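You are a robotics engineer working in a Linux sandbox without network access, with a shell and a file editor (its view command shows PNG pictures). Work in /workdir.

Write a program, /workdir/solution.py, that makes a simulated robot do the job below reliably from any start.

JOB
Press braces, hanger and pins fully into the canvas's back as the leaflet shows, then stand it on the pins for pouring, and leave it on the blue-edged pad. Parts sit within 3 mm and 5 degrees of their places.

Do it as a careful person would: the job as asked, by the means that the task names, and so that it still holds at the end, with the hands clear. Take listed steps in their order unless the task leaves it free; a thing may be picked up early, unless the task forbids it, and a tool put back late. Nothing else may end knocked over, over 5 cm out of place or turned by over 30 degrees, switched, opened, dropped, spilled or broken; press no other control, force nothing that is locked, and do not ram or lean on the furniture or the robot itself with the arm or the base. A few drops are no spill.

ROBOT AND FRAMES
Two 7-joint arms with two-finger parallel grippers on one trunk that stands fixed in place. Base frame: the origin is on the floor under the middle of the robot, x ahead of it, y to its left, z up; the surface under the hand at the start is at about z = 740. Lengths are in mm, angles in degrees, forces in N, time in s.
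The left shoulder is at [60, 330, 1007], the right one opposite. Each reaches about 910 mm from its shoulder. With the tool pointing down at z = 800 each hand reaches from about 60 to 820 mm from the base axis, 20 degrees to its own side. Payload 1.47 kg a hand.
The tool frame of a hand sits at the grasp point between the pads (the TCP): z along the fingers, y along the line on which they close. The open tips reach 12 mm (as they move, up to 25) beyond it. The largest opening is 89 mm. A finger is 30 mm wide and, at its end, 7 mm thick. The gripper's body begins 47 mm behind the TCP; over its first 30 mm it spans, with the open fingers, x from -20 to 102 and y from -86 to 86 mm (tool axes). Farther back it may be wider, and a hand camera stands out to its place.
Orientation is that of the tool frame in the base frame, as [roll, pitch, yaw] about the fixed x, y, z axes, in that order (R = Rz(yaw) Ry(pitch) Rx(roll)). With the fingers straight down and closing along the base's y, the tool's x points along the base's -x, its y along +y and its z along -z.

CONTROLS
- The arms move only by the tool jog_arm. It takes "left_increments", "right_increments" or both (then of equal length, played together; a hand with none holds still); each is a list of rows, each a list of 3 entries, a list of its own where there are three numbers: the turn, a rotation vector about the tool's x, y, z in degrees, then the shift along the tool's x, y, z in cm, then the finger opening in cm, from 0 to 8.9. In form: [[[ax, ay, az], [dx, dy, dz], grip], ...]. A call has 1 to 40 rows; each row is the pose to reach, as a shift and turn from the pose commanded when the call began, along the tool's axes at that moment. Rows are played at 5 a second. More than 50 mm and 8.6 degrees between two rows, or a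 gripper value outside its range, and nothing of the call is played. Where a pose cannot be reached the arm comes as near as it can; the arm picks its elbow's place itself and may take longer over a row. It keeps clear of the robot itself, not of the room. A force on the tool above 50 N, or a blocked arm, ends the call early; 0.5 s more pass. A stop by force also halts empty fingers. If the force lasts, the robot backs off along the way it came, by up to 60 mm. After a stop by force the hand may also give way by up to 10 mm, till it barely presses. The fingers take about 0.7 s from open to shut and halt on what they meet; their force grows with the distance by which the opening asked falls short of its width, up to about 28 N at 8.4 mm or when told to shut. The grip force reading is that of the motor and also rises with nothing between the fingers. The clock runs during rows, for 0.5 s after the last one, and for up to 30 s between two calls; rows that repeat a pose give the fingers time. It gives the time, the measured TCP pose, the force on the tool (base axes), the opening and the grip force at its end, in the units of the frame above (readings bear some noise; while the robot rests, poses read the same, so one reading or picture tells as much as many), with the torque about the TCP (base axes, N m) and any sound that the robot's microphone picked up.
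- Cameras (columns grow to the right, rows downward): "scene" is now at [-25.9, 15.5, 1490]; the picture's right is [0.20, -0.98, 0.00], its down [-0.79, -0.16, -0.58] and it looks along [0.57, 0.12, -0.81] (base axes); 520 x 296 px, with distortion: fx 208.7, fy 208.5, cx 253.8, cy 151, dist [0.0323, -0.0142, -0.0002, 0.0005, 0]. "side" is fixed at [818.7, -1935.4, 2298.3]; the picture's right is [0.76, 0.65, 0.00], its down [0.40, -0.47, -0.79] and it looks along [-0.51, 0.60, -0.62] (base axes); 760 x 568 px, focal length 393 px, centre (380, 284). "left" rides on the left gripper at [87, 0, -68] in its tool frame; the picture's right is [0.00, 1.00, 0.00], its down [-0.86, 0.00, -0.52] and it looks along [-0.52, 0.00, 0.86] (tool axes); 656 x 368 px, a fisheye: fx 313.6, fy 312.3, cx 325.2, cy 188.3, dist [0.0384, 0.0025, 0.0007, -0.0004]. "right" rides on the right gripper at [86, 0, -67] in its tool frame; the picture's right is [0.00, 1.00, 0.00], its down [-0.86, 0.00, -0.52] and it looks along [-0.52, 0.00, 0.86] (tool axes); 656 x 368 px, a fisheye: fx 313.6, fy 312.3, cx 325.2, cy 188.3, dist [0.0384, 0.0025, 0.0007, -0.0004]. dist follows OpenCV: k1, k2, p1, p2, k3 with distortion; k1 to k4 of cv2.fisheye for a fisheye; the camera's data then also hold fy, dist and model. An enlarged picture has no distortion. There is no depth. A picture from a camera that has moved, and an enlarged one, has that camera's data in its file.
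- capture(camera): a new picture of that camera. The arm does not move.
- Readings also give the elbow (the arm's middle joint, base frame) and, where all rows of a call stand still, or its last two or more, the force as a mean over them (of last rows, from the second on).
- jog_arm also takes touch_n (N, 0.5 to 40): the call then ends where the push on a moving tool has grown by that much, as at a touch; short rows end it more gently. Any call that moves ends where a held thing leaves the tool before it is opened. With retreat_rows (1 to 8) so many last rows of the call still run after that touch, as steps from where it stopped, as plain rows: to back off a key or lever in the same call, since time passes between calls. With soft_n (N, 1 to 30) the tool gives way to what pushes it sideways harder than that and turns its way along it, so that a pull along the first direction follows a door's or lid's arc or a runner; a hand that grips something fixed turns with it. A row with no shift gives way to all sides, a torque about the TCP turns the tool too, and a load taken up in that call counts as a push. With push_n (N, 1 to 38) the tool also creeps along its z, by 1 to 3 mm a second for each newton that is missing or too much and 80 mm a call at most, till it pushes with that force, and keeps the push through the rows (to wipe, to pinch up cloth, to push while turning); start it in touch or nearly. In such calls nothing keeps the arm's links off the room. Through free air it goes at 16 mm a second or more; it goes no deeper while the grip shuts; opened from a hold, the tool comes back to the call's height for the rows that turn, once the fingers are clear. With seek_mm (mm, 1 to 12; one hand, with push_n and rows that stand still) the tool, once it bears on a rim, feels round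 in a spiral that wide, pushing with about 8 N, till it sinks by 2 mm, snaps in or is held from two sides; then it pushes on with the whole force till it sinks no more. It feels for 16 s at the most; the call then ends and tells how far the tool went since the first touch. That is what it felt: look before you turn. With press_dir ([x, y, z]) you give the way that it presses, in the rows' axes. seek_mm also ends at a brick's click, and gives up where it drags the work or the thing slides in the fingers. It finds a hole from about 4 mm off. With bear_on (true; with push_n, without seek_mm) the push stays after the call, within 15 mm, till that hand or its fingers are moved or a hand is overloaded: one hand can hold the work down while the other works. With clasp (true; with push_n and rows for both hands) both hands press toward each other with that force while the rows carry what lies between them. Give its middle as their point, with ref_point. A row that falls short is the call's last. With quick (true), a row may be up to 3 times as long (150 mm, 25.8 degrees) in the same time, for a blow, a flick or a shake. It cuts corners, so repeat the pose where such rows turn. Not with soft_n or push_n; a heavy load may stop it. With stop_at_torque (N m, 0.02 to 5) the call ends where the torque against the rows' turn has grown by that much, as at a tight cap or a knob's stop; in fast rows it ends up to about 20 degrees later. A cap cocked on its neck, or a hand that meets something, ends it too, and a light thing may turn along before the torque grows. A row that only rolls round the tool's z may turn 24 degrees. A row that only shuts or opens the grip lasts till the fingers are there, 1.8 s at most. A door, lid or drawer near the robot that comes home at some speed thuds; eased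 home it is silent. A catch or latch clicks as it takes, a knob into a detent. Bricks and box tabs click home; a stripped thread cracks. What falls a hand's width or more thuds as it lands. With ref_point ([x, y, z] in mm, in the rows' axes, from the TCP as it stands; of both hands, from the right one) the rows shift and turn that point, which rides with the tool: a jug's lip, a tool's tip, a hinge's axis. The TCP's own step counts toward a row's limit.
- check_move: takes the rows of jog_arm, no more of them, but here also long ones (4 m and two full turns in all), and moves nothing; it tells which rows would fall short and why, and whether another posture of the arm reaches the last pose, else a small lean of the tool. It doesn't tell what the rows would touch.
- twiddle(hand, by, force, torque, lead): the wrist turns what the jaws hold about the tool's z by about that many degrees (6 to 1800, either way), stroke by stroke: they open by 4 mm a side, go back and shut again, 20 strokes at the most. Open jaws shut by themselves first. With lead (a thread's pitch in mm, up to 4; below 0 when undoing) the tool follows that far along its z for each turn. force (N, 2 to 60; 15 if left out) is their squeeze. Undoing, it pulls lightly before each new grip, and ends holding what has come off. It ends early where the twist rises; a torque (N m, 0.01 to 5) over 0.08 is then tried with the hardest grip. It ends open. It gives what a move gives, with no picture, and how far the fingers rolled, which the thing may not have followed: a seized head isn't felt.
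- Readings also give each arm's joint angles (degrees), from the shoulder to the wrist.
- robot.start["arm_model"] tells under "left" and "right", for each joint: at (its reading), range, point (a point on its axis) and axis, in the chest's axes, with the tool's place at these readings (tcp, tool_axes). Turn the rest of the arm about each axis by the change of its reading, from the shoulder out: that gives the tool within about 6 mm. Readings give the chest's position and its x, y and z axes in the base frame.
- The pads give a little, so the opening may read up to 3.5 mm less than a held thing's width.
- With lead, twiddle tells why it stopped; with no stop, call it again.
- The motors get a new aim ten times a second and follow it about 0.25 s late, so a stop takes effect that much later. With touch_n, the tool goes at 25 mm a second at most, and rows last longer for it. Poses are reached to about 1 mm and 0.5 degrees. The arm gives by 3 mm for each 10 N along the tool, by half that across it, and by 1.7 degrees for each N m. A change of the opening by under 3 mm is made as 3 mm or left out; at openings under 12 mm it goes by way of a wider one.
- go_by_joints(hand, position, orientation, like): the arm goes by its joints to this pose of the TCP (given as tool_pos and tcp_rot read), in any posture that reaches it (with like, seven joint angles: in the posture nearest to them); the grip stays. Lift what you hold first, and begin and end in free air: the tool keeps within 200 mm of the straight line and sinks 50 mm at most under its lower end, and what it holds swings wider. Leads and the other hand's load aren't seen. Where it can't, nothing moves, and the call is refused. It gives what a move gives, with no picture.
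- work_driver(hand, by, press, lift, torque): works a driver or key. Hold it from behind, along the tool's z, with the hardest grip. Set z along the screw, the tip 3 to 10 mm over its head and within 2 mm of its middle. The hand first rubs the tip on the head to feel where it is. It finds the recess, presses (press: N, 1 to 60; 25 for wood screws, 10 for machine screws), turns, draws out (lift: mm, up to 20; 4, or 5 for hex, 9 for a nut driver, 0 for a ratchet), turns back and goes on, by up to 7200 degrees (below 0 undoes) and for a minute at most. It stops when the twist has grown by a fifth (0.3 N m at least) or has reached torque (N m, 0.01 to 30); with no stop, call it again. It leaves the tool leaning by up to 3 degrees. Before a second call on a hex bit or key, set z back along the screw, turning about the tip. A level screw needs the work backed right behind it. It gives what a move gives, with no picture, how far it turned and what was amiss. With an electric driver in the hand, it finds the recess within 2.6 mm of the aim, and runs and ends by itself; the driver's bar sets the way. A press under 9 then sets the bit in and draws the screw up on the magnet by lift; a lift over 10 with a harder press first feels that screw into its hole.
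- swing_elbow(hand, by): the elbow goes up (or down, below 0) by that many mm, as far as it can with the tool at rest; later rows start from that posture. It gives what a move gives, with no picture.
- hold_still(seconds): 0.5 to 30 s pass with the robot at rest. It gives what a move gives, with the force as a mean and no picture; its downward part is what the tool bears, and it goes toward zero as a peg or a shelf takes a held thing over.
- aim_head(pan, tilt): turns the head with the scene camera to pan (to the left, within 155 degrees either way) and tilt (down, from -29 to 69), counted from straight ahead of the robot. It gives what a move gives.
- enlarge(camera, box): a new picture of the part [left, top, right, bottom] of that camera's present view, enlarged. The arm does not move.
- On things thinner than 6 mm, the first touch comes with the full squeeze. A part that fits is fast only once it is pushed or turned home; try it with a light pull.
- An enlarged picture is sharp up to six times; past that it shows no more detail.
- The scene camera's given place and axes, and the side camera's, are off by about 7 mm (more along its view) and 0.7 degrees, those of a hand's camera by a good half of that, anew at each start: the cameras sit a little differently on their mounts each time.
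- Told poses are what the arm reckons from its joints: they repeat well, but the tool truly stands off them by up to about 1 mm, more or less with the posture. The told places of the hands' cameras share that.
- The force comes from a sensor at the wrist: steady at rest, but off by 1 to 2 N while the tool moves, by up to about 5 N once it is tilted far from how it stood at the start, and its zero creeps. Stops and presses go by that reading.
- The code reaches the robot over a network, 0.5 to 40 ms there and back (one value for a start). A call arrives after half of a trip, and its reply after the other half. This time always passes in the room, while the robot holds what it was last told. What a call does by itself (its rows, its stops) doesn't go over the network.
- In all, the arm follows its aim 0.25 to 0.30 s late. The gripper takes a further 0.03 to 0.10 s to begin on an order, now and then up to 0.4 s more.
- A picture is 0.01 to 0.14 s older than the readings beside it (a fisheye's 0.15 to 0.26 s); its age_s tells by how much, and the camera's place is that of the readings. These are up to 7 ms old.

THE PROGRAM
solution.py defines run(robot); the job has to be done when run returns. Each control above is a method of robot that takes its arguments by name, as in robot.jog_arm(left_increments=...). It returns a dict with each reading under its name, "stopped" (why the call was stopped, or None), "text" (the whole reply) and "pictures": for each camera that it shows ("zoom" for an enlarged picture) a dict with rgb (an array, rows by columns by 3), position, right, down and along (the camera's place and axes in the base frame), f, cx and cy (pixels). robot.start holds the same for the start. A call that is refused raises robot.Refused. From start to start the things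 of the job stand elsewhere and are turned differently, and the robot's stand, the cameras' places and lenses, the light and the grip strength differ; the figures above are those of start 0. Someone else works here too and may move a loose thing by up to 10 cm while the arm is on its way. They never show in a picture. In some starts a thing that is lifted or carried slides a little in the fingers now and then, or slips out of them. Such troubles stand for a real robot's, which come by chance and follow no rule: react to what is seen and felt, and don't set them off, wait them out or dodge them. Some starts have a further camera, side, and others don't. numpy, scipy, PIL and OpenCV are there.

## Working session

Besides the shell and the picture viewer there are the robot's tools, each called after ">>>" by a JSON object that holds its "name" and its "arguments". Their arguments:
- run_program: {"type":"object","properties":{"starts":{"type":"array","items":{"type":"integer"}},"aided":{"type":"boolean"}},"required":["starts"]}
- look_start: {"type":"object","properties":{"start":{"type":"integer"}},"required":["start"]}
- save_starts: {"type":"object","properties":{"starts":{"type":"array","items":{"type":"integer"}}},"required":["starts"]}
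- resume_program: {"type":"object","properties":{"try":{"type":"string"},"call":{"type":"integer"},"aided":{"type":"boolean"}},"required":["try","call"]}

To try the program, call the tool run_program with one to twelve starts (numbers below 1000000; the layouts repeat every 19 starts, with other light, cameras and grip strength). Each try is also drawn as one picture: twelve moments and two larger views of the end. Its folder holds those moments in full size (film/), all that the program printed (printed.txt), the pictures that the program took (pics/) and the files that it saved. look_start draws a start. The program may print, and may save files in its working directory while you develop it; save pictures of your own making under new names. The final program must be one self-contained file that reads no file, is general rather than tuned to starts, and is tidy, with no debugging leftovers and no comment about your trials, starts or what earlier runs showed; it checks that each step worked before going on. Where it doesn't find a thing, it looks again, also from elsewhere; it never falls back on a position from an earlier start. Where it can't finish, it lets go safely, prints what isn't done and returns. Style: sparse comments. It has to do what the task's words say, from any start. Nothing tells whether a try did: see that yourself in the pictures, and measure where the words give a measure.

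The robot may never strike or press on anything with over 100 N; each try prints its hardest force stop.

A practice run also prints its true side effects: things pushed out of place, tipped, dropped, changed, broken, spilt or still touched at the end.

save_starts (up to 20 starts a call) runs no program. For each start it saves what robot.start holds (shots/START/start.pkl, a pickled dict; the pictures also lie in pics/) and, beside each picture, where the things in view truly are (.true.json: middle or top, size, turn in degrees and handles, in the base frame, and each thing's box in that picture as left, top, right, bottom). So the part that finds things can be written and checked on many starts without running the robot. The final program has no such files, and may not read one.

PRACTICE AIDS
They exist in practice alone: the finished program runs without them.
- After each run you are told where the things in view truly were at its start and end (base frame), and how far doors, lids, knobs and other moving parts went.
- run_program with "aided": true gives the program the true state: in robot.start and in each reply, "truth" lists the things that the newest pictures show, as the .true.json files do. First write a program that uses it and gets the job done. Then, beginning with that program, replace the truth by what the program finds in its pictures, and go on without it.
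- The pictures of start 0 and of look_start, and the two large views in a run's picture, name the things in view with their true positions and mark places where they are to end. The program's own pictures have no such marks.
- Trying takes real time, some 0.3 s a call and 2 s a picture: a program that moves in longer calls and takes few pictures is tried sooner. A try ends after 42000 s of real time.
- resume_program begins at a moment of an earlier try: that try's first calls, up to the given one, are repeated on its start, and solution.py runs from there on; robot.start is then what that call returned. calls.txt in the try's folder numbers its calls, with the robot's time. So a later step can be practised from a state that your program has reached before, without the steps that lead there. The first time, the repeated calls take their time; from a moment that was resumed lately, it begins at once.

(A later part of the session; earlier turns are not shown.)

View /workdir/dev/a.png

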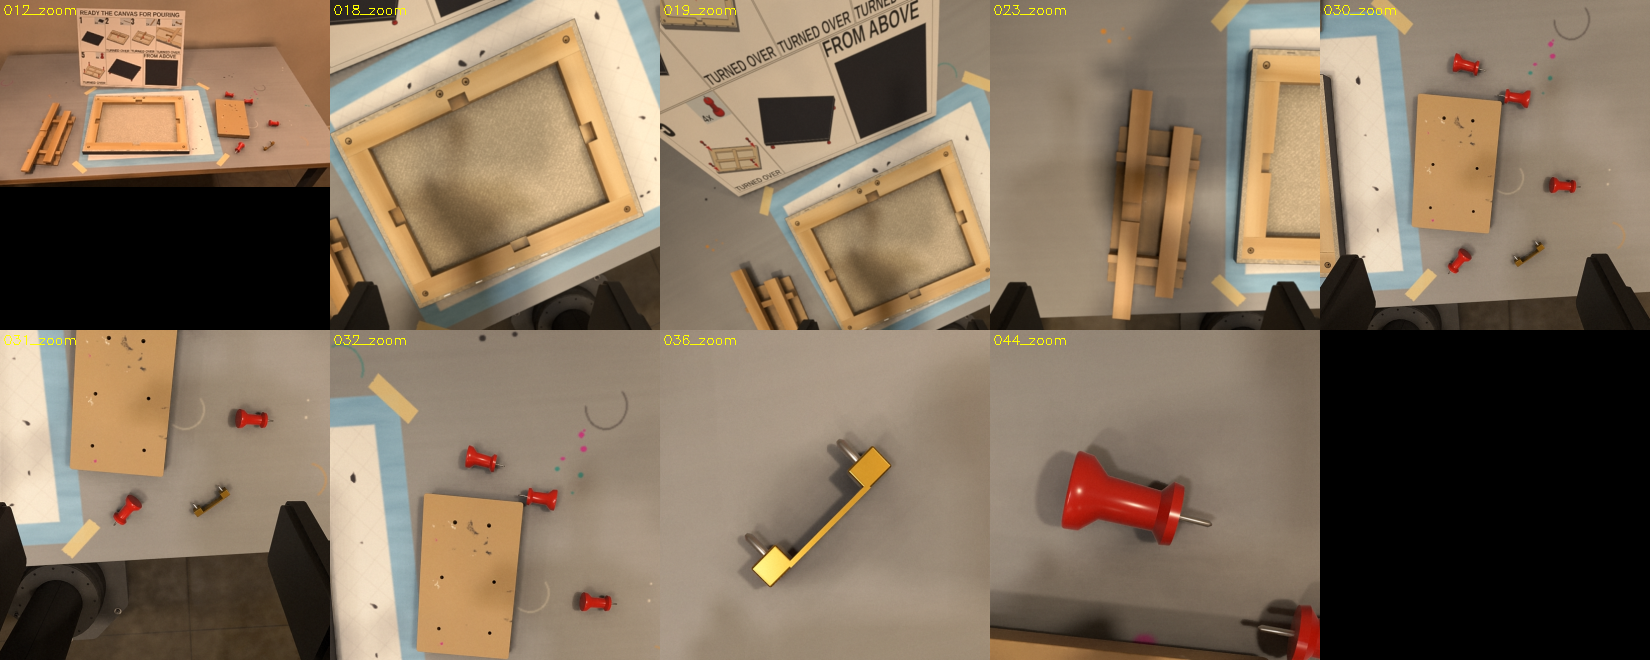

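>>> {"name": "run_program", "arguments": {"starts": [3,5,8,12,13,14,16,18], "aided": true}}

```text
start 3: the program ran to its end; ended at 35 s after 35 calls; force stops 0; side effects: none; picture: runs/007_start3/film.png
truly, at the start (base frame, mm): blue-edged pad top [655.0, -30.0, 740.0], turned -90.0 degrees; pouring canvas middle [664.0, -20.0, 749.0], turned -45.0 degrees; long brace middle [694.0, 327.0, 765.0], turned -2.0 degrees; short brace middle [691.0, 271.0, 765.0], turned -92.0 degrees; sawtooth hanger middle [534.0, -286.0, 746.0], turned 54.0 degrees; red push pin middle [676.0, -459.0, 750.0], turned -143.0 degrees; red push pin middle [758.0, -295.0, 750.0], turned -60.0 degrees; red push pin middle [498.0, -340.0, 750.0], turned -139.0 degrees; red push pin middle [525.0, -455.0, 750.0], turned -153.0 degrees; pin block middle [630.0, -345.0, 750.0], turned -90.0 degrees
truly, at the end (base frame, mm): blue-edged pad top [655.0, -30.0, 740.0], turned -90.0 degrees; pouring canvas middle [664.0, -20.0, 749.0], turned -45.0 degrees; long brace middle [694.0, 327.0, 765.0], turned -2.0 degrees; short brace middle [691.0, 271.0, 765.0], turned -92.0 degrees; sawtooth hanger middle [534.0, -286.0, 746.0], turned 54.0 degrees; red push pin middle [676.0, -459.0, 750.0], turned -143.0 degrees; red push pin middle [758.0, -295.0, 750.0], turned -60.0 degrees; red push pin middle [498.0, -340.0, 750.0], turned -139.0 degrees; red push pin middle [525.0, -455.0, 750.0], turned -153.0 degrees; pin block middle [630.0, -345.0, 750.0], turned -90.0 degrees

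start 5: the program ran to its end; ended at 37 s after 35 calls; force stops 0; side effects: none; picture: runs/007_start5/film.png
truly, at the start (base frame, mm): blue-edged pad top [655.0, 170.0, 740.0], turned -90.0 degrees; pouring canvas middle [699.0, 174.0, 749.0], turned -90.0 degrees; long brace middle [648.0, 516.0, 765.0], turned 15.0 degrees; short brace middle [663.0, 462.0, 765.0], turned -75.0 degrees; sawtooth hanger middle [738.0, -289.0, 746.0], turned -80.0 degrees; red push pin middle [548.0, -229.0, 750.0], turned 141.0 degrees; red push pin middle [758.0, -79.0, 750.0], turned 31.0 degrees; red push pin middle [580.0, -221.0, 750.0], turned -123.0 degrees; red push pin middle [621.0, -255.0, 750.0], turned -33.0 degrees; pin block middle [630.0, -145.0, 750.0], turned -90.0 degrees; brace rest middle [656.0, 489.0, 750.0], turned -75.0 degrees
truly, at the end (base frame, mm): blue-edged pad top [655.0, 170.0, 740.0], turned -90.0 degrees; pouring canvas middle [699.0, 174.0, 749.0], turned -90.0 degrees; long brace middle [648.0, 516.0, 765.0], turned 15.0 degrees; short brace middle [663.0, 462.0, 765.0], turned -75.0 degrees; sawtooth hanger middle [738.0, -289.0, 746.0], turned -80.0 degrees; red push pin middle [548.0, -229.0, 750.0], turned 141.0 degrees; red push pin middle [758.0, -79.0, 750.0], turned 31.0 degrees; red push pin middle [580.0, -221.0, 750.0], turned -123.0 degrees; red push pin middle [621.0, -255.0, 750.0], turned -33.0 degrees; pin block middle [630.0, -145.0, 750.0], turned -90.0 degrees; brace rest middle [656.0, 489.0, 750.0], turned -75.0 degrees

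start 8: the program ran to its end; ended at 34 s after 34 calls; force stops 0; side effects: none; picture: runs/007_start8/film.png
truly, at the start (base frame, mm): blue-edged pad top [605.0, 170.0, 740.0], turned -90.0 degrees; pouring canvas middle [604.0, 154.0, 749.0], turned 105.0 degrees; long brace middle [558.0, 543.0, 765.0], turned -22.0 degrees; short brace middle [537.0, 491.0, 765.0], turned -112.0 degrees; sawtooth hanger middle [629.0, -116.0, 746.0], turned -38.0 degrees; red push pin middle [719.0, -131.0, 750.0], turned 77.0 degrees; red push pin middle [592.0, -199.0, 757.0], turned -3.0 degrees; red push pin middle [475.0, -239.0, 750.0], turned -113.0 degrees; red push pin middle [418.0, -257.0, 750.0], turned -177.0 degrees; pin block middle [490.0, -148.0, 750.0], turned -91.0 degrees; brace rest middle [548.0, 517.0, 750.0], turned -112.0 degrees
truly, at the end (base frame, mm): blue-edged pad top [605.0, 170.0, 740.0], turned -90.0 degrees; pouring canvas middle [604.0, 154.0, 749.0], turned 105.0 degrees; long brace middle [558.0, 543.0, 765.0], turned -22.0 degrees; short brace middle [537.0, 491.0, 765.0], turned -112.0 degrees; sawtooth hanger middle [629.0, -116.0, 746.0], turned -38.0 degrees; red push pin middle [719.0, -131.0, 750.0], turned 77.0 degrees; red push pin middle [592.0, -199.0, 757.0], turned -3.0 degrees; red push pin middle [475.0, -239.0, 750.0], turned -113.0 degrees; red push pin middle [418.0, -257.0, 750.0], turned -177.0 degrees; pin block middle [490.0, -148.0, 750.0], turned -91.0 degrees; brace rest middle [548.0, 517.0, 750.0], turned -112.0 degrees

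start 12: the program ran to its end; ended at 33 s after 32 calls; force stops 0; side effects: none; picture: runs/007_start12/film.png
truly, at the start (base frame, mm): blue-edged pad top [605.0, 20.0, 740.0], turned -90.0 degrees; pouring canvas middle [641.0, 31.0, 749.0], turned -105.0 degrees; long brace middle [692.0, 359.0, 765.0], turned -1.0 degrees; short brace middle [692.0, 303.0, 765.0], turned -91.0 degrees; sawtooth hanger middle [467.0, -253.0, 746.0], turned 110.0 degrees; red push pin middle [466.0, -315.0, 750.0], turned -177.0 degrees; red push pin middle [653.0, -430.0, 750.0], turned -87.0 degrees; red push pin middle [421.0, -385.0, 750.0], turned -173.0 degrees; red push pin middle [534.0, -401.0, 756.0], turned -98.0 degrees; pin block middle [569.0, -338.0, 750.0], turned -104.0 degrees; brace rest middle [692.0, 331.0, 750.0], turned -91.0 degrees
truly, at the end (base frame, mm): blue-edged pad top [605.0, 20.0, 740.0], turned -90.0 degrees; pouring canvas middle [641.0, 31.0, 749.0], turned -105.0 degrees; long brace middle [692.0, 359.0, 765.0], turned -1.0 degrees; short brace middle [692.0, 303.0, 765.0], turned -91.0 degrees; sawtooth hanger middle [467.0, -253.0, 746.0], turned 110.0 degrees; red push pin middle [466.0, -315.0, 750.0], turned -177.0 degrees; red push pin middle [653.0, -430.0, 750.0], turned -87.0 degrees; red push pin middle [421.0, -385.0, 750.0], turned -173.0 degrees; red push pin middle [534.0, -401.0, 756.0], turned -98.0 degrees; pin block middle [569.0, -338.0, 750.0], turned -104.0 degrees

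start 13: the program ran to its end; ended at 37 s after 34 calls; force stops 0; side effects: none; picture: runs/007_start13/film.png
truly, at the start (base frame, mm): blue-edged pad top [605.0, 120.0, 740.0], turned -90.0 degrees; pouring canvas middle [594.0, 154.0, 749.0], turned -91.0 degrees; long brace middle [581.0, 501.0, 765.0], turned 5.0 degrees; short brace middle [586.0, 445.0, 765.0], turned -85.0 degrees; sawtooth hanger middle [712.0, -190.0, 746.0], turned 86.0 degrees; red push pin middle [441.0, -162.0, 750.0], turned -126.0 degrees; red push pin middle [623.0, -98.0, 750.0], turned -73.0 degrees; red push pin middle [437.0, -195.0, 750.0], turned -162.0 degrees; red push pin middle [605.0, -224.0, 770.0], turned 170.0 degrees; pin block middle [590.0, -169.0, 750.0], turned -85.0 degrees; brace rest middle [583.0, 473.0, 750.0], turned -85.0 degrees; leaflet middle [885.0, -18.0, 873.0], turned -81.0 degrees
truly, at the end (base frame, mm): blue-edged pad top [605.0, 120.0, 740.0], turned -90.0 degrees; pouring canvas middle [594.0, 154.0, 749.0], turned -91.0 degrees; long brace middle [581.0, 501.0, 765.0], turned 5.0 degrees; short brace middle [586.0, 445.0, 765.0], turned -85.0 degrees; sawtooth hanger middle [712.0, -190.0, 746.0], turned 86.0 degrees; red push pin middle [441.0, -162.0, 750.0], turned -126.0 degrees; red push pin middle [623.0, -98.0, 750.0], turned -73.0 degrees; red push pin middle [437.0, -195.0, 750.0], turned -162.0 degrees; red push pin middle [605.0, -224.0, 770.0], turned 170.0 degrees; pin block middle [590.0, -169.0, 750.0], turned -85.0 degrees; brace rest middle [583.0, 473.0, 750.0], turned -85.0 degrees

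start 14: the program ran to its end; ended at 38 s after 35 calls; force stops 0; side effects: none; picture: runs/007_start14/film.png
truly, at the start (base frame, mm): blue-edged pad top [505.0, 120.0, 740.0], turned -90.0 degrees; pouring canvas middle [521.0, 140.0, 749.0], turned 16.0 degrees; long brace middle [472.0, 482.0, 765.0], turned 4.0 degrees; short brace middle [476.0, 426.0, 765.0], turned -86.0 degrees; sawtooth hanger middle [321.0, -138.0, 746.0], turned 1.0 degrees; red push pin middle [652.0, -170.0, 750.0], turned -13.0 degrees; red push pin middle [337.0, -216.0, 750.0], turned -136.0 degrees; red push pin middle [579.0, -168.0, 770.0], turned 122.0 degrees; red push pin middle [567.0, -296.0, 757.0], turned -81.0 degrees; brace rest middle [474.0, 454.0, 750.0], turned -86.0 degrees; pin block middle [518.0, -211.0, 750.0], turned -104.0 degrees; leaflet middle [852.0, 123.0, 873.0], turned -91.0 degrees
truly, at the end (base frame, mm): blue-edged pad top [505.0, 120.0, 740.0], turned -90.0 degrees; pouring canvas middle [521.0, 140.0, 749.0], turned 16.0 degrees; long brace middle [472.0, 482.0, 765.0], turned 4.0 degrees; short brace middle [476.0, 426.0, 765.0], turned -86.0 degrees; sawtooth hanger middle [321.0, -138.0, 746.0], turned 1.0 degrees; red push pin middle [652.0, -170.0, 750.0], turned -13.0 degrees; red push pin middle [337.0, -216.0, 750.0], turned -136.0 degrees; red push pin middle [579.0, -168.0, 770.0], turned 122.0 degrees; red push pin middle [567.0, -296.0, 757.0], turned -81.0 degrees; pin block middle [518.0, -211.0, 750.0], turned -104.0 degrees; brace rest middle [474.0, 454.0, 750.0], turned -86.0 degrees; leaflet middle [852.0, 123.0, 873.0], turned -91.0 degrees

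start 16: the program ran to its end; ended at 41 s after 37 calls; force stops 0; side effects: none; picture: runs/007_start16/film.png
truly, at the start (base frame, mm): blue-edged pad top [555.0, 20.0, 740.0], turned -90.0 degrees; pouring canvas middle [582.0, 75.0, 749.0], turned -94.0 degrees; long brace middle [496.0, 398.0, 765.0], turned 12.0 degrees; short brace middle [507.0, 343.0, 765.0], turned -78.0 degrees; sawtooth hanger middle [776.0, -264.0, 746.0], turned -3.0 degrees; red push pin middle [557.0, -363.0, 750.0], turned 109.0 degrees; red push pin middle [438.0, -310.0, 770.0], turned -1.0 degrees; red push pin middle [401.0, -302.0, 750.0], turned 73.0 degrees; red push pin middle [651.0, -244.0, 750.0], turned 150.0 degrees; pin block middle [530.0, -295.0, 750.0], turned -90.0 degrees; brace rest middle [501.0, 370.0, 750.0], turned -78.0 degrees
truly, at the end (base frame, mm): blue-edged pad top [555.0, 20.0, 740.0], turned -90.0 degrees; pouring canvas middle [582.0, 75.0, 749.0], turned -94.0 degrees; long brace middle [496.0, 398.0, 765.0], turned 12.0 degrees; short brace middle [507.0, 343.0, 765.0], turned -78.0 degrees; sawtooth hanger middle [776.0, -264.0, 746.0], turned -3.0 degrees; red push pin middle [557.0, -363.0, 750.0], turned 109.0 degrees; red push pin middle [438.0, -310.0, 770.0], turned -1.0 degrees; red push pin middle [401.0, -302.0, 750.0], turned 73.0 degrees; red push pin middle [651.0, -244.0, 750.0], turned 150.0 degrees; pin block middle [530.0, -295.0, 750.0], turned -90.0 degrees; brace rest middle [501.0, 370.0, 750.0], turned -78.0 degrees

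start 18: the program ran to its end; ended at 38 s after 36 calls; force stops 0; side effects: none; picture: runs/007_start18/film.png
truly, at the start (base frame, mm): blue-edged pad top [505.0, 20.0, 740.0], turned -90.0 degrees; pouring canvas middle [526.0, -2.0, 749.0], turned 14.0 degrees; long brace middle [490.0, 399.0, 765.0], turned -22.0 degrees; short brace middle [468.0, 347.0, 765.0], turned -112.0 degrees; sawtooth hanger middle [666.0, -235.0, 746.0], turned -43.0 degrees; red push pin middle [361.0, -269.0, 750.0], turned 109.0 degrees; red push pin middle [534.0, -381.0, 750.0], turned -92.0 degrees; red push pin middle [504.0, -430.0, 750.0], turned -35.0 degrees; red push pin middle [366.0, -322.0, 750.0], turned 85.0 degrees; pin block middle [480.0, -295.0, 750.0], turned -90.0 degrees; brace rest middle [479.0, 373.0, 750.0], turned -112.0 degrees; leaflet middle [848.0, 7.0, 873.0], turned -89.0 degrees
truly, at the end (base frame, mm): blue-edged pad top [505.0, 20.0, 740.0], turned -90.0 degrees; pouring canvas middle [526.0, -2.0, 749.0], turned 14.0 degrees; long brace middle [490.0, 399.0, 765.0], turned -22.0 degrees; short brace middle [468.0, 347.0, 765.0], turned -112.0 degrees; sawtooth hanger middle [666.0, -235.0, 746.0], turned -43.0 degrees; red push pin middle [361.0, -269.0, 750.0], turned 109.0 degrees; red push pin middle [534.0, -381.0, 750.0], turned -92.0 degrees; red push pin middle [504.0, -430.0, 750.0], turned -35.0 degrees; red push pin middle [366.0, -322.0, 750.0], turned 85.0 degrees; pin block middle [480.0, -295.0, 750.0], turned -90.0 degrees; brace rest middle [479.0, 373.0, 750.0], turned -112.0 degrees
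```

```bash
cd /workdir && ls && cat src/a_base.py src/b_picture.py
```

```text
dev
pics
runs
shots
solution.py
src
start0
"""Fit braces, hanger and pins to a pouring canvas and stand it on its pins on the pad."""
from collections import namedtuple

import cv2
import numpy as np
from scipy.optimize import least_squares
from scipy.spatial.transform import Rotation

TABLE = 740.0
PAD = np.array([240.0, 195.0])
PAD_BORDER = 36.0

# The canvas's frame: origin in the middle of its back, x along it, y toward the hanger, z out of the back.
CANVAS = np.array([177.8, 139.7])
THICK = 18.0
BAR = 38.0
BACK = TABLE + THICK
PIN_HOLES = np.array([[158.8, 120.6, 0], [-158.8, 120.6, 0], [-158.8, -120.6, 0], [158.8, -120.6, 0]])
HANGER_HOLES = np.array([[19.0, 125.9, 0], [-19.0, 125.9, 0]])

X, Y, Z = np.eye(3)


class Trouble(Exception):
    """A step did not work out."""


def turn(axis, degrees):
    return Rotation.from_rotvec(np.asarray(axis, float) * degrees, degrees=True).as_matrix()


def turned(vector):
    return Rotation.from_rotvec(vector, degrees=True).as_matrix()


def turn_vector(R):
    return Rotation.from_matrix(R).as_rotvec(degrees=True)


def norm(v):
    return float(np.linalg.norm(v))


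def unit(v):
    return np.asarray(v, float) / norm(v)


def heading(degrees):
    return turn(Z, degrees)[:, 0]


def bearing(v):
    return float(np.degrees(np.arctan2(v[1], v[0])))


def wrap(degrees, period=360.0):
    return (degrees + period / 2) % period - period / 2


class Pose:
    def __init__(self, p=(0, 0, 0), R=np.eye(3)):
        self.p, self.R = np.array(p, float), np.array(R, float)

    def __matmul__(self, other):
        return Pose(self.p + self.R @ other.p, self.R @ other.R)

    def __call__(self, points):
        return np.asarray(points, float) @ self.R.T + self.p

    def inv(self):
        return Pose(-self.R.T @ self.p, self.R.T)

    def moved(self, shift):
        return Pose(self.p + shift, self.R)

    def swung(self, R, about):
        return Pose(about + R @ (self.p - about), R @ self.R)

    def toward(self, other, share):
        return Pose(self.p + share * (other.p - self.p), self.R @ turned(share * turn_vector(self.R.T @ other.R)))

    def apart(self, other):
        return norm(other.p - self.p), norm(turn_vector(self.R.T @ other.R))

    @property
    def yaw(self):
        return bearing(self.R[:, 0])

    def __repr__(self):  #DBG
        return '<%s %s>' % (np.round(self.p, 1), np.round(Rotation.from_matrix(self.R).as_euler('xyz', degrees=True), 1))  #DBG


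def flat(x, y, z, yaw):
    return Pose((x, y, z), turn(Z, yaw))


def tool_axes(azimuth, lean=0.0):
    """Fingers down with the camera toward the azimuth; a lean swings the fingers toward the camera's side."""
    return turn(Z, azimuth) @ turn(Y, -lean) @ np.diag([1.0, -1.0, -1.0])


Box = namedtuple('Box', 'pose half')


def box_distance(box, points):
    d = np.abs((points - box.pose.p) @ box.pose.R) - box.half
    return np.linalg.norm(np.maximum(d, 0), axis=-1) + np.minimum(d.max(-1), 0)


class Picture:
    """An enlarged picture, which is free of distortion, with its camera's pose."""

    def __init__(self, data, correction=Pose()):
        u, _, vt = np.linalg.svd(np.array([data['right'], data['down'], data['along']], float).T)
        self.told = Pose(data['position'], u @ vt)
        self.camera = self.told @ correction
        self.f, self.centre = data['f'], np.array([data['cx'], data['cy']]) - 0.5
        self.rgb = np.asarray(data['rgb'], np.float32)
        self.hidden = np.zeros(self.rgb.shape[:2], np.uint8)

    def project(self, points):
        q = (np.asarray(points, float) - self.camera.p) @ self.camera.R
        return q[..., :2] / np.maximum(q[..., 2:], 1.0) * self.f + self.centre

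    def rays(self, uv):
        xy = (np.asarray(uv, float) - self.centre) / self.f
        return np.concatenate([xy, np.ones(xy.shape[:-1] + (1,))], -1) @ self.camera.R.T

    def on_level(self, uv, z):
        d = self.rays(uv)
        return self.camera.p + d * (z - self.camera.p[2]) / d[..., 2:]

    def hide(self, points):
        uv = np.clip(self.project(points), -5000, 5000).astype(np.int32)
        cv2.fillConvexPoly(self.hidden, cv2.convexHull(uv), 1)

    def shows(self, uv):
        h, w = self.hidden.shape
        u, v = np.round(np.clip(uv[..., 0], -1, w)).astype(int), np.round(np.clip(uv[..., 1], -1, h)).astype(int)
        inside = (u > 0) & (v > 0) & (u < w - 1) & (v < h - 1)
        return inside & (self.hidden[np.clip(v, 0, h - 1), np.clip(u, 0, w - 1)] == 0)

    def sample(self, uv, image=None):
        uv = uv.astype(np.float32)
        return cv2.remap(self.rgb if image is None else image, uv[..., 0], uv[..., 1], cv2.INTER_LINEAR,
                         borderMode=cv2.BORDER_REPLICATE)

    def plan_view(self, grid):
        """The colours at a grid's points, and where the picture shows them."""
        uv = self.project(grid.points)
        step = grid.step * self.f / norm(grid.pose.p - self.camera.p)
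        image = cv2.GaussianBlur(self.rgb, (0, 0), 0.4 * step) if step > 1.5 else self.rgb
        return self.sample(uv, image), self.shows(uv)


class Grid:
    """Points on a plane; columns run along the pose's x, rows along its y."""

    def __init__(self, pose, half, step):
        self.pose, self.step = pose, step
        self.count = np.ceil(np.broadcast_to(half, 2) / step).astype(int)
        self.x, self.y = np.meshgrid(*(np.arange(-n, n + 1) * step for n in self.count))
        self.points = pose(np.stack([self.x, self.y, 0 * self.x], -1))

    def at(self, column, row):
        return self.pose(np.append((np.array([column, row]) - self.count) * self.step, 0))
```

```bash
cd /workdir && cat src/c_arm.py && cat dev/build.py dev/trace.py dev/exp_survey.py
```

```text
class Chain:
    """An arm's kinematics, for many postures at once."""

    def __init__(self, model, chest):
        self.rest, self.range = np.array(model['at']), np.array(model['range'])
        self.points = chest(model['point'])
        self.axes = np.array([unit(chest.R @ a) for a in model['axis']])
        self.tool = chest @ Pose(model['tcp'], np.array(model['tool_axes']).T)
        self.cross = np.array([np.cross(np.eye(3), a) for a in self.axes])

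    def forward(self, q):
        a = np.radians(q - self.rest)[..., None, None]
        R, t = np.tile(np.eye(3), (len(q), 1, 1)), np.zeros((len(q), 3))
        points, axes = np.empty((2, len(q), 7, 3))
        for j, K in enumerate(self.cross):
            points[:, j], axes[:, j] = R @ self.points[j] + t, R @ self.axes[j]
            R = R @ (np.eye(3) + np.sin(a[:, j]) * K + (1 - np.cos(a[:, j])) * (K @ K))
            t = points[:, j] - R @ self.points[j]
        return R @ self.tool.p + t, R @ self.tool.R, points, axes

    def use(self, q):
        return (q - self.range.mean(1)) / (np.ptp(self.range, axis=1) / 2)

    def solve(self, p, R, q, rounds):
        for k in range(rounds + 1):
            p_now, R_now, points, axes = self.forward(q)
            miss = np.hstack([(p - p_now) / 300, Rotation.from_matrix(R @ R_now.transpose(0, 2, 1)).as_rotvec()])
            if k == rounds:
                return q, 300 * np.linalg.norm(miss, axis=1)
            Jt = np.concatenate([np.cross(axes, p_now[:, None] - points) / 300, axes], 2)
            J, u = Jt.transpose(0, 2, 1), self.use(q)
            ease = -(np.array([0, 0, 0.25, 0, 0.08, 0, 0]) * u + 0.3 * u ** 7)[..., None] * (k < rounds - 5)
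            step = (ease + Jt @ np.linalg.solve(J @ Jt + 1e-3 * np.eye(6), miss[..., None] - J @ ease))[..., 0]
            step *= np.minimum(1, 0.4 / (np.abs(step).max(1, keepdims=True) + 1e-9))
            q = np.clip(q + np.degrees(step), self.range[:, 0] + 8, self.range[:, 1] - 8)

    def strain(self, q):
        u = self.use(q)
        return 3 * (u ** 8).sum(1) + 2 * u[:, 2] ** 2 + 0.5 * u[:, 4] ** 2 + (np.maximum(0, 56 - q[:, 3]) / 12) ** 2


OPEN = 89.0
MOUNT = Pose((86.5, 0, -67.5), np.array([[0, 1, 0], [-0.8566, 0, -0.516], [-0.516, 0, 0.8566]]).T)


def tip(gap):
    """How far the fingertips reach beyond the TCP."""
    return float(np.sqrt(54.7 ** 2 - (gap / 2 - 9.5) ** 2)) - 30.0


def finger_balls(gap):
    g, t = gap / 2, tip(gap)
    balls = [(x, g + 3.5, t - z, 3.5) for x in (-11.5, -4, 4, 11.5) for z in (3.5, 10)]
    balls += [(x, g + 6.3, t - z, 6.3) for x in (-9, 0, 9) for z in (19, 30, 42)]
    return np.array([(x, s * y, z, r) for x, y, z, r in balls for s in (1, -1)])


def body_balls(gap):
    balls = [(0, gap / 2 + 14, tip(gap) - 50, 14), (0, 49 + 0.3 * gap, -48 - 0.2 * gap, 12), (0, 27, -64, 26),
             (0, 20, -95, 33), (0, 14, -130, 38), (-46, 10, -92, 16), (-46, 10, -110, 16), (90, 5, -83, 19),
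             (55, 0, -110, 8), (0, 10, -165, 42), (0, 0, -205, 45)]
    return np.array([(x, s * y, z, r) for x, y, z, r in balls for s in (1, -1)])


def placed(balls, p, R):
    return p[:, None] + balls[:, :3] @ R.transpose(0, 2, 1)


def clearance(points, radii, boxes):
    least = (points[..., 2] - TABLE - radii).min(-1)
    for box in boxes:
        least = np.minimum(least, (box_distance(box, points) - radii).min(-1))
    return least


def finger_room(poses, gap, boxes):
    """How far the fingers stay from the boxes at each pose."""
    balls = finger_balls(gap)
    points = placed(balls, np.array([t.p for t in poses]), np.array([t.R for t in poses]))
    return np.min([np.full(len(poses), 99.0)] + [(box_distance(b, points) - balls[:, 3]).min(1) for b in boxes], 0)


class Hand:
    SAFE = TABLE + 130

    def __init__(self, robot, side, things, readings):
        self.robot, self.side, self.things, self.readings = robot, side, things, readings
        self.sign = 1 if side == 'left' else -1
        start = robot.start
        self.chain = Chain(start['arm_model'][side], Pose(start['chest position'], np.array(start['chest axes']).T))
        self.shoulder = self.chain.points[0]
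        self.lens = start['pictures'][side]
        self.correction = Pose()
        self.opening = min(self.gap, OPEN)
        self.settled = True

    def read(self, name):
        return np.array(self.readings[self.side + '_' + name], float)

    @property
    def pose(self):
        return Pose(self.read('tool_pos'), Rotation.from_euler('xyz', self.read('tcp_rot'), degrees=True).as_matrix())

    @property
    def joints(self):
        return self.read('joint angles')

    @property
    def gap(self):
        return float(self.read('finger_gap'))

    @property
    def force(self):
        return self.read('force')

    @property
    def mount(self):
        return MOUNT @ self.correction

    def call(self, name, **arguments):
        reply = getattr(self.robot, name)(**arguments)
        self.readings.update(reply)
        self.settled = name == 'hold_still'
        return reply

    def wait(self, seconds=0.5):
        return self.call('hold_still', seconds=seconds)

    def rows(self, poses, gaps, **options):
        here = self.pose.inv()
        steps = [here @ pose for pose in poses]
        rows = [[turn_vector(s.R).tolist(), (s.p / 10).tolist(), float(np.clip(g, 0, OPEN)) / 10]
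                for s, g in zip(steps, gaps)]
        self.opening = gaps[-1]
        return self.call('jog_arm', **{self.side + '_increments': rows}, **options)

    def move(self, *poses, gap=None, speed=200.0, spin=35.0, **options):
        """Along straight lines through the poses; speeds per second. Tells why it was stopped, if it was."""
        path, last = [], self.pose
        for pose in poses:
            length, angle = last.apart(pose)
            n = max(1, int(np.ceil(5 * max(length / speed, angle / spin))))
            path += [last.toward(pose, (k + 1) / n) for k in range(n)]
            last = pose
        gap = self.opening if gap is None else gap
        calls = -(-len(path) // 40)
        size = -(-len(path) // calls)
        for k in range(0, len(path), size):
            part = path[k:k + size]
            stopped = self.rows(part, [gap] * len(part), **options)['stopped']
            if stopped:
                return stopped
        return None

    def go(self, *poses, **options):
        """A move through free air that has to arrive."""
        stopped = self.move(*poses, **options)
        if not stopped and self.pose.apart(poses[-1])[0] > 2.5:
            stopped = self.move(poses[-1], **options)
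        length, angle = self.pose.apart(poses[-1])
        if stopped or length > 5 or angle > 3:
            raise Trouble('the %s hand did not get to its place (%s)' % (self.side, stopped or 'out of reach'))

    def shift(self, by, **options):
        return self.move(self.pose.moved(by), **options)

    def grip(self, gap, slowly=False):
        n = int(np.clip(abs(gap - self.gap) / 3, 1, 25)) if slowly else 1
        gaps = list(np.linspace(self.gap, gap, n + 1)[1:]) + [gap] * 2
        self.rows([self.pose] * len(gaps), gaps)
        return self.gap

    def room(self, q, gap, boxes, fingers=False):
        """The least distance of hand and forearm from the table and the boxes, for each posture."""
        p, R, joints, _ = self.chain.forward(q)
        balls = np.vstack([body_balls(gap), finger_balls(gap)]) if fingers else body_balls(gap)
        forearm = np.stack([joints[:, 4] + s * (joints[:, 3] - joints[:, 4]) for s in (0, 0.25, 0.5, 1)], 1)
        return clearance(np.hstack([placed(balls, p, R), forearm]), np.append(balls[:, 3], [55] * 4), boxes)

    def plan(self, ways, costs=None, gap=None, skip=(), fingers=False):
        """The best of several ways, each a list of poses to pass: (its number, the posture to begin it in)."""
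        costs = np.zeros(len(ways)) if costs is None else np.array(costs, float)
        gap = self.opening if gap is None else gap
        boxes = [box for name, box in self.things.items() if name not in skip]
        seeds = []
        for way in ways:
            out = -self.sign * bearing(way[0].p - self.shoulder)
            seeds += [self.joints] + [(out, 30, 0, 100, a, b, c) for a, b in ((0, 50), (0, -40), (90, 60), (-90, 60))
                                      for c in (-100, 100)]
        each = len(seeds) // len(ways)
        which, q = np.repeat(np.arange(len(ways)), each), np.array(seeds, float)
        worst, first = np.zeros(len(q)), q
        for k in range(len(ways[0])):
            p, R = np.array([w[k].p for w in ways])[which], np.array([w[k].R for w in ways])[which]
            before = q
            q, miss = self.chain.solve(p, R, q, 16 if k else 30)
            room = self.room(q, gap, boxes, fingers)
            worst = np.maximum(worst, self.chain.strain(q) + np.maximum(0, 20 - room) / 6)
            good = (miss < 2) & (room > 2) & (q[:, 3] > 36)
            if k:
                good &= np.abs(q - before).max(1) < 30 + 1.5 * max(w[k - 1].apart(w[k])[1] for w in ways)
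            if not good.any():
                return None
            which, q, worst, first = which[good], q[good], worst[good], (first if k else q)[good]
        best = np.argmin(worst + costs[which] + np.abs(first - self.joints).max(1) / 200)
        return int(which[best]), first[best]

    def by_joints(self, q):
        """Along a straight line of the joints, in short legs so that the tool keeps to the foreseen path."""
        start = self.joints
        legs = int(np.ceil(np.max(np.abs(q - start) / (45, 45, 60, 60, 70, 60, 150))))
        for k in range(1, legs + 1):
            like = start + (q - start) * k / legs
            p, R = (a[0] for a in self.chain.forward(like[None])[:2])
            try:
                reply = self.call('go_by_joints', hand=self.side, position=p.tolist(), like=like.tolist(),
                                  orientation=Rotation.from_matrix(R).as_euler('xyz', degrees=True).tolist())
            except self.robot.Refused:
                self.go(Pose(p, R))
                continue
            if reply['stopped']:
                raise Trouble('the %s arm was stopped on its way' % self.side)

    def joint_line_free(self, *postures):
        boxes = list(self.things.values())
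        for a, b in zip(postures, postures[1:]):
            room = self.room(np.linspace(a, b, 25), self.opening, boxes, fingers=True)
            if room.min() < min(45, room[0] - 3, room[-1] - 3):
                return False
        return True

    def raised(self, q, height):
        p, R = self.chain.forward(q[None])[:2]
        for back in (0, 30, 60, 100):
            aim = p + Z * max(0, height - p[0, 2]) - back * heading(bearing(p[0] - self.shoulder))
            high, miss = self.chain.solve(aim, R, q[None], 16)
            if miss[0] < 2:
                return high[0], Pose(aim[0], R[0])
        return q, Pose(p[0], R[0])

    def rise(self, height=None):
        height = height or self.SAFE
        if self.pose.p[2] < height - 5:
            self.move(self.raised(self.joints, height)[1])

    def travel(self, pose, q):
        """To a pose in free air, in the planned posture."""
        if np.abs(q - self.joints).max() < 25 and self.joint_line_free(self.joints, q):
            return self.go(pose)
        self.rise()
        above = self.raised(q, self.SAFE)[0]
        routes = [[above]]
        for height in (self.SAFE + 70, self.SAFE + 170):
            routes.append([self.raised(self.joints, height)[0], self.raised(q, height)[0]])
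        routes.append([np.array([(self.joints[0] + q[0]) / 2, -15, 0, 130, 0, 50, q[6]]), above])
        for posture in next((r for r in routes if self.joint_line_free(self.joints, *r)), routes[-1]):
            self.by_joints(posture)
        self.go(pose)

    def begin(self, ways, costs=None, **options):
        """Plans, and travels to the first pose of the best way; tells that way's number."""
        found = self.plan(ways, costs, **options)
        if found is None:
            raise Trouble('the %s hand cannot reach there' % self.side)
        self.travel(ways[found[0]][0], found[1])
        return found[0]

    def park(self):
        rest = Pose(self.shoulder + (240, self.sign * 170, 0), tool_axes(self.sign * 35))
        if self.pose.apart(rest)[0] > 20:
            self.begin([[rest]])

    def viewpoint(self, target, distance, azimuth, slant=0.0, off=0.0):
        """The tool pose whose camera sees the target from a distance, slanting toward the azimuth from straight down.

        off turns the camera further, so that the target lies that far from the picture's middle, away from the fingers.
        """
        R = tool_axes(azimuth, 31.06 + slant - off)
        sight = turn(Z, azimuth) @ turn(Y, -slant) @ -Z
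        return Pose(target - distance * sight - R @ self.mount.p, R)

    def visit(self, target, distance, slants=(0, 15, 30, 45), off=10.0):
        """Brings the camera over the target, as nearly straight above it as can be."""
        out = bearing(target - self.shoulder)
        options = [(a, s) for a in (0, -30, 30, -60, 60, -100, 100) for s in slants]
        self.begin([[self.viewpoint(target, distance, out + a, s, off)] for a, s in options],
                   [abs(a) / 100 + abs(s - slants[0]) / 5 for a, s in options], fingers=True)

    def look(self, points, margin=0.0):
        """An enlarged picture of the points and a margin round them, with the fingers marked as hidden."""
        if not self.settled:
            self.wait()
        q = (self.pose @ self.mount).inv()(np.atleast_2d(points))
        r = np.hypot(q[:, 0], q[:, 1]) + 1e-9
        angle = np.arctan2(r, q[:, 2])
        lens = self.lens
        uv = q[:, :2] * (lens['f'] * angle * (1 + lens['dist'][0] * angle ** 2) / r)[:, None] + (lens['cx'], lens['cy'])
        spare = lens['f'] * margin / np.linalg.norm(q, axis=1).min()
        size = np.array(lens['rgb'].shape[1::-1])
        low, high = np.clip(uv.min(0) - spare, (60, 0), size - 60), np.clip(uv.max(0) + spare, 60, size - (60, 0))
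        half = np.minimum(np.maximum((high - low) / 2, 52), size / 2)
        middle = np.clip((low + high) / 2, half, size - half)
        box = np.round(np.concatenate([middle - half, middle + half])).astype(int).tolist()
        picture = Picture(self.robot.enlarge(camera=self.side, box=box)['pictures']['zoom'], self.correction)
        self.hide_fingers(picture)
        return picture

    def hide_fingers(self, picture):
        g, t = self.gap / 2, tip(self.gap)
        e = 1.5 if norm(self.correction.p) else 7.0
        for s in (1, -1):
            for ys, zs in (((g - e, g + 7 + e), (t + e, t - 15)), ((g - e, g + 13 + e), (t - 12 + e, t - 45)),
                           ((min(g, 8) - e, g + 45), (t - 38 + e, -75))):
                picture.hide(self.pose([(x, s * y, z) for x in (-16 - e, 16 + e) for y in ys for z in zs]))


"""build.py [experiment file] -> solution.py ; 'final' strips #DBG lines"""
import sys, glob, re
arg=sys.argv[1] if len(sys.argv)>1 else None
src=''.join(open(f).read() for f in sorted(glob.glob('/workdir/src/*.py')))
if arg=='final':
    src=''.join(l for l in src.splitlines(True) if not l.rstrip().endswith('#DBG'))
    src=re.sub(r'\n{4,}','\n\n\n',src).rstrip()+'\n'
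else:
    src+=open('/workdir/dev/trace.py').read()
    if arg: src+=open(arg).read()
    src+='\n_run=run\ndef run(robot):\n    _run(Traced(robot))\n'
open('/workdir/solution.py','w').write(src); open('/workdir/dev/sol.py','w').write(src)
compile(src,'solution.py','exec')

import time as _time, pickle as _pickle
np.set_printoptions(suppress=True, linewidth=200, precision=2)
_LOG=[]
def dbg(*a):
    s=' '.join(('%.2f'%x if isinstance(x,(float,np.floating)) else str(x)) for x in a)
    with open('log.txt','a') as f: f.write(s+'\n')
class Traced:
    def __init__(s,r): s.r=r; s.start=r.start; s.Refused=r.Refused; s.n=0; s.truth=r.start.get('truth')
    def __getattr__(s,name):
        def f(**k):
            try: r=getattr(s.r,name)(**k)
            except s.Refused as e:
                dbg('   REFUSED',name,str(e)[:200]); raise
            s.n+=1
            if r.get('truth'): s.truth=r['truth']
            if name in('jog_arm','go_by_joints'):
                side=k.get('hand') or ('left' if 'left_increments' in k else 'right')
                o={a:b for a,b in k.items() if a not in('left_increments','right_increments','hand','position','orientation','like')}
                extra=[l for l in r['text'].split('\n') if not l.startswith(('left_','right_','clock','chest','head pan','left joints','right joints'))]
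                dbg('  #%d %.0fs %s %s'%(s.n,r['clock'],name[:3],side[0]),r[side+'_tool_pos'],r[side+'_tcp_rot'],'F',r[side+'_force'],'g',r[side+'_finger_gap'],'q',np.round(r[side+'_joint angles']).astype(int).tolist(),o or '',r['stopped'] or '',' | '.join(extra)[:300])
            elif name in('enlarge','capture'):
                dbg('  #%d pic'%s.n,k)
                for p in r['pictures'].values(): cv2.imwrite('p%04d.jpg'%s.n,np.asarray(p['rgb'])[:,:,::-1],[1,93]) if False else None
            return r
        return f
def true(robot,name):
    return [t for t in robot.truth if t['name']==name]
def run(robot):
    readings=dict(robot.start); things={}
    L=Hand(robot,'left',things,readings); R=Hand(robot,'right',things,readings)
    pad=np.array(true(robot,'blue-edged pad')[0]['top']); c=np.array(true(robot,'pouring canvas')[0]['centre'])+9*Z
    things['leaflet']=Box(flat(pad[0]+300,pad[1],870,0),np.array([100,350,135.]))
    L.park(); R.park(); L.wait()
    robot.enlarge(camera='scene',box=[130,50,390,198])
    L.visit(c,380); L.look(c+[[230,0,0],[-230,0,0],[0,230,0],[0,-230,0]]); L.look(pad+[[230,-300,0],[230,300,0],[330,300,200],[330,-300,200]])
    t=pad+[0,340,30]; L.visit(t,380); L.look(t+[[230,0,0],[-230,0,0],[0,150,0],[0,-150,0]])
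    L.park()
    t=pad+[0,-340,10]; R.visit(t,380); R.look(t+[[250,0,0],[-250,0,0],[0,200,0],[0,-200,0]])
    R.look(t+[-120,0,0],170); R.look(t+[120,0,0],170)
    h=np.array(true(robot,'sawtooth hanger')[0]['centre']); R.visit(h,200); R.look(h,45)
    h=np.array(true(robot,'red push pin')[0]['centre']); R.visit(h,200); R.look(h,45)
```

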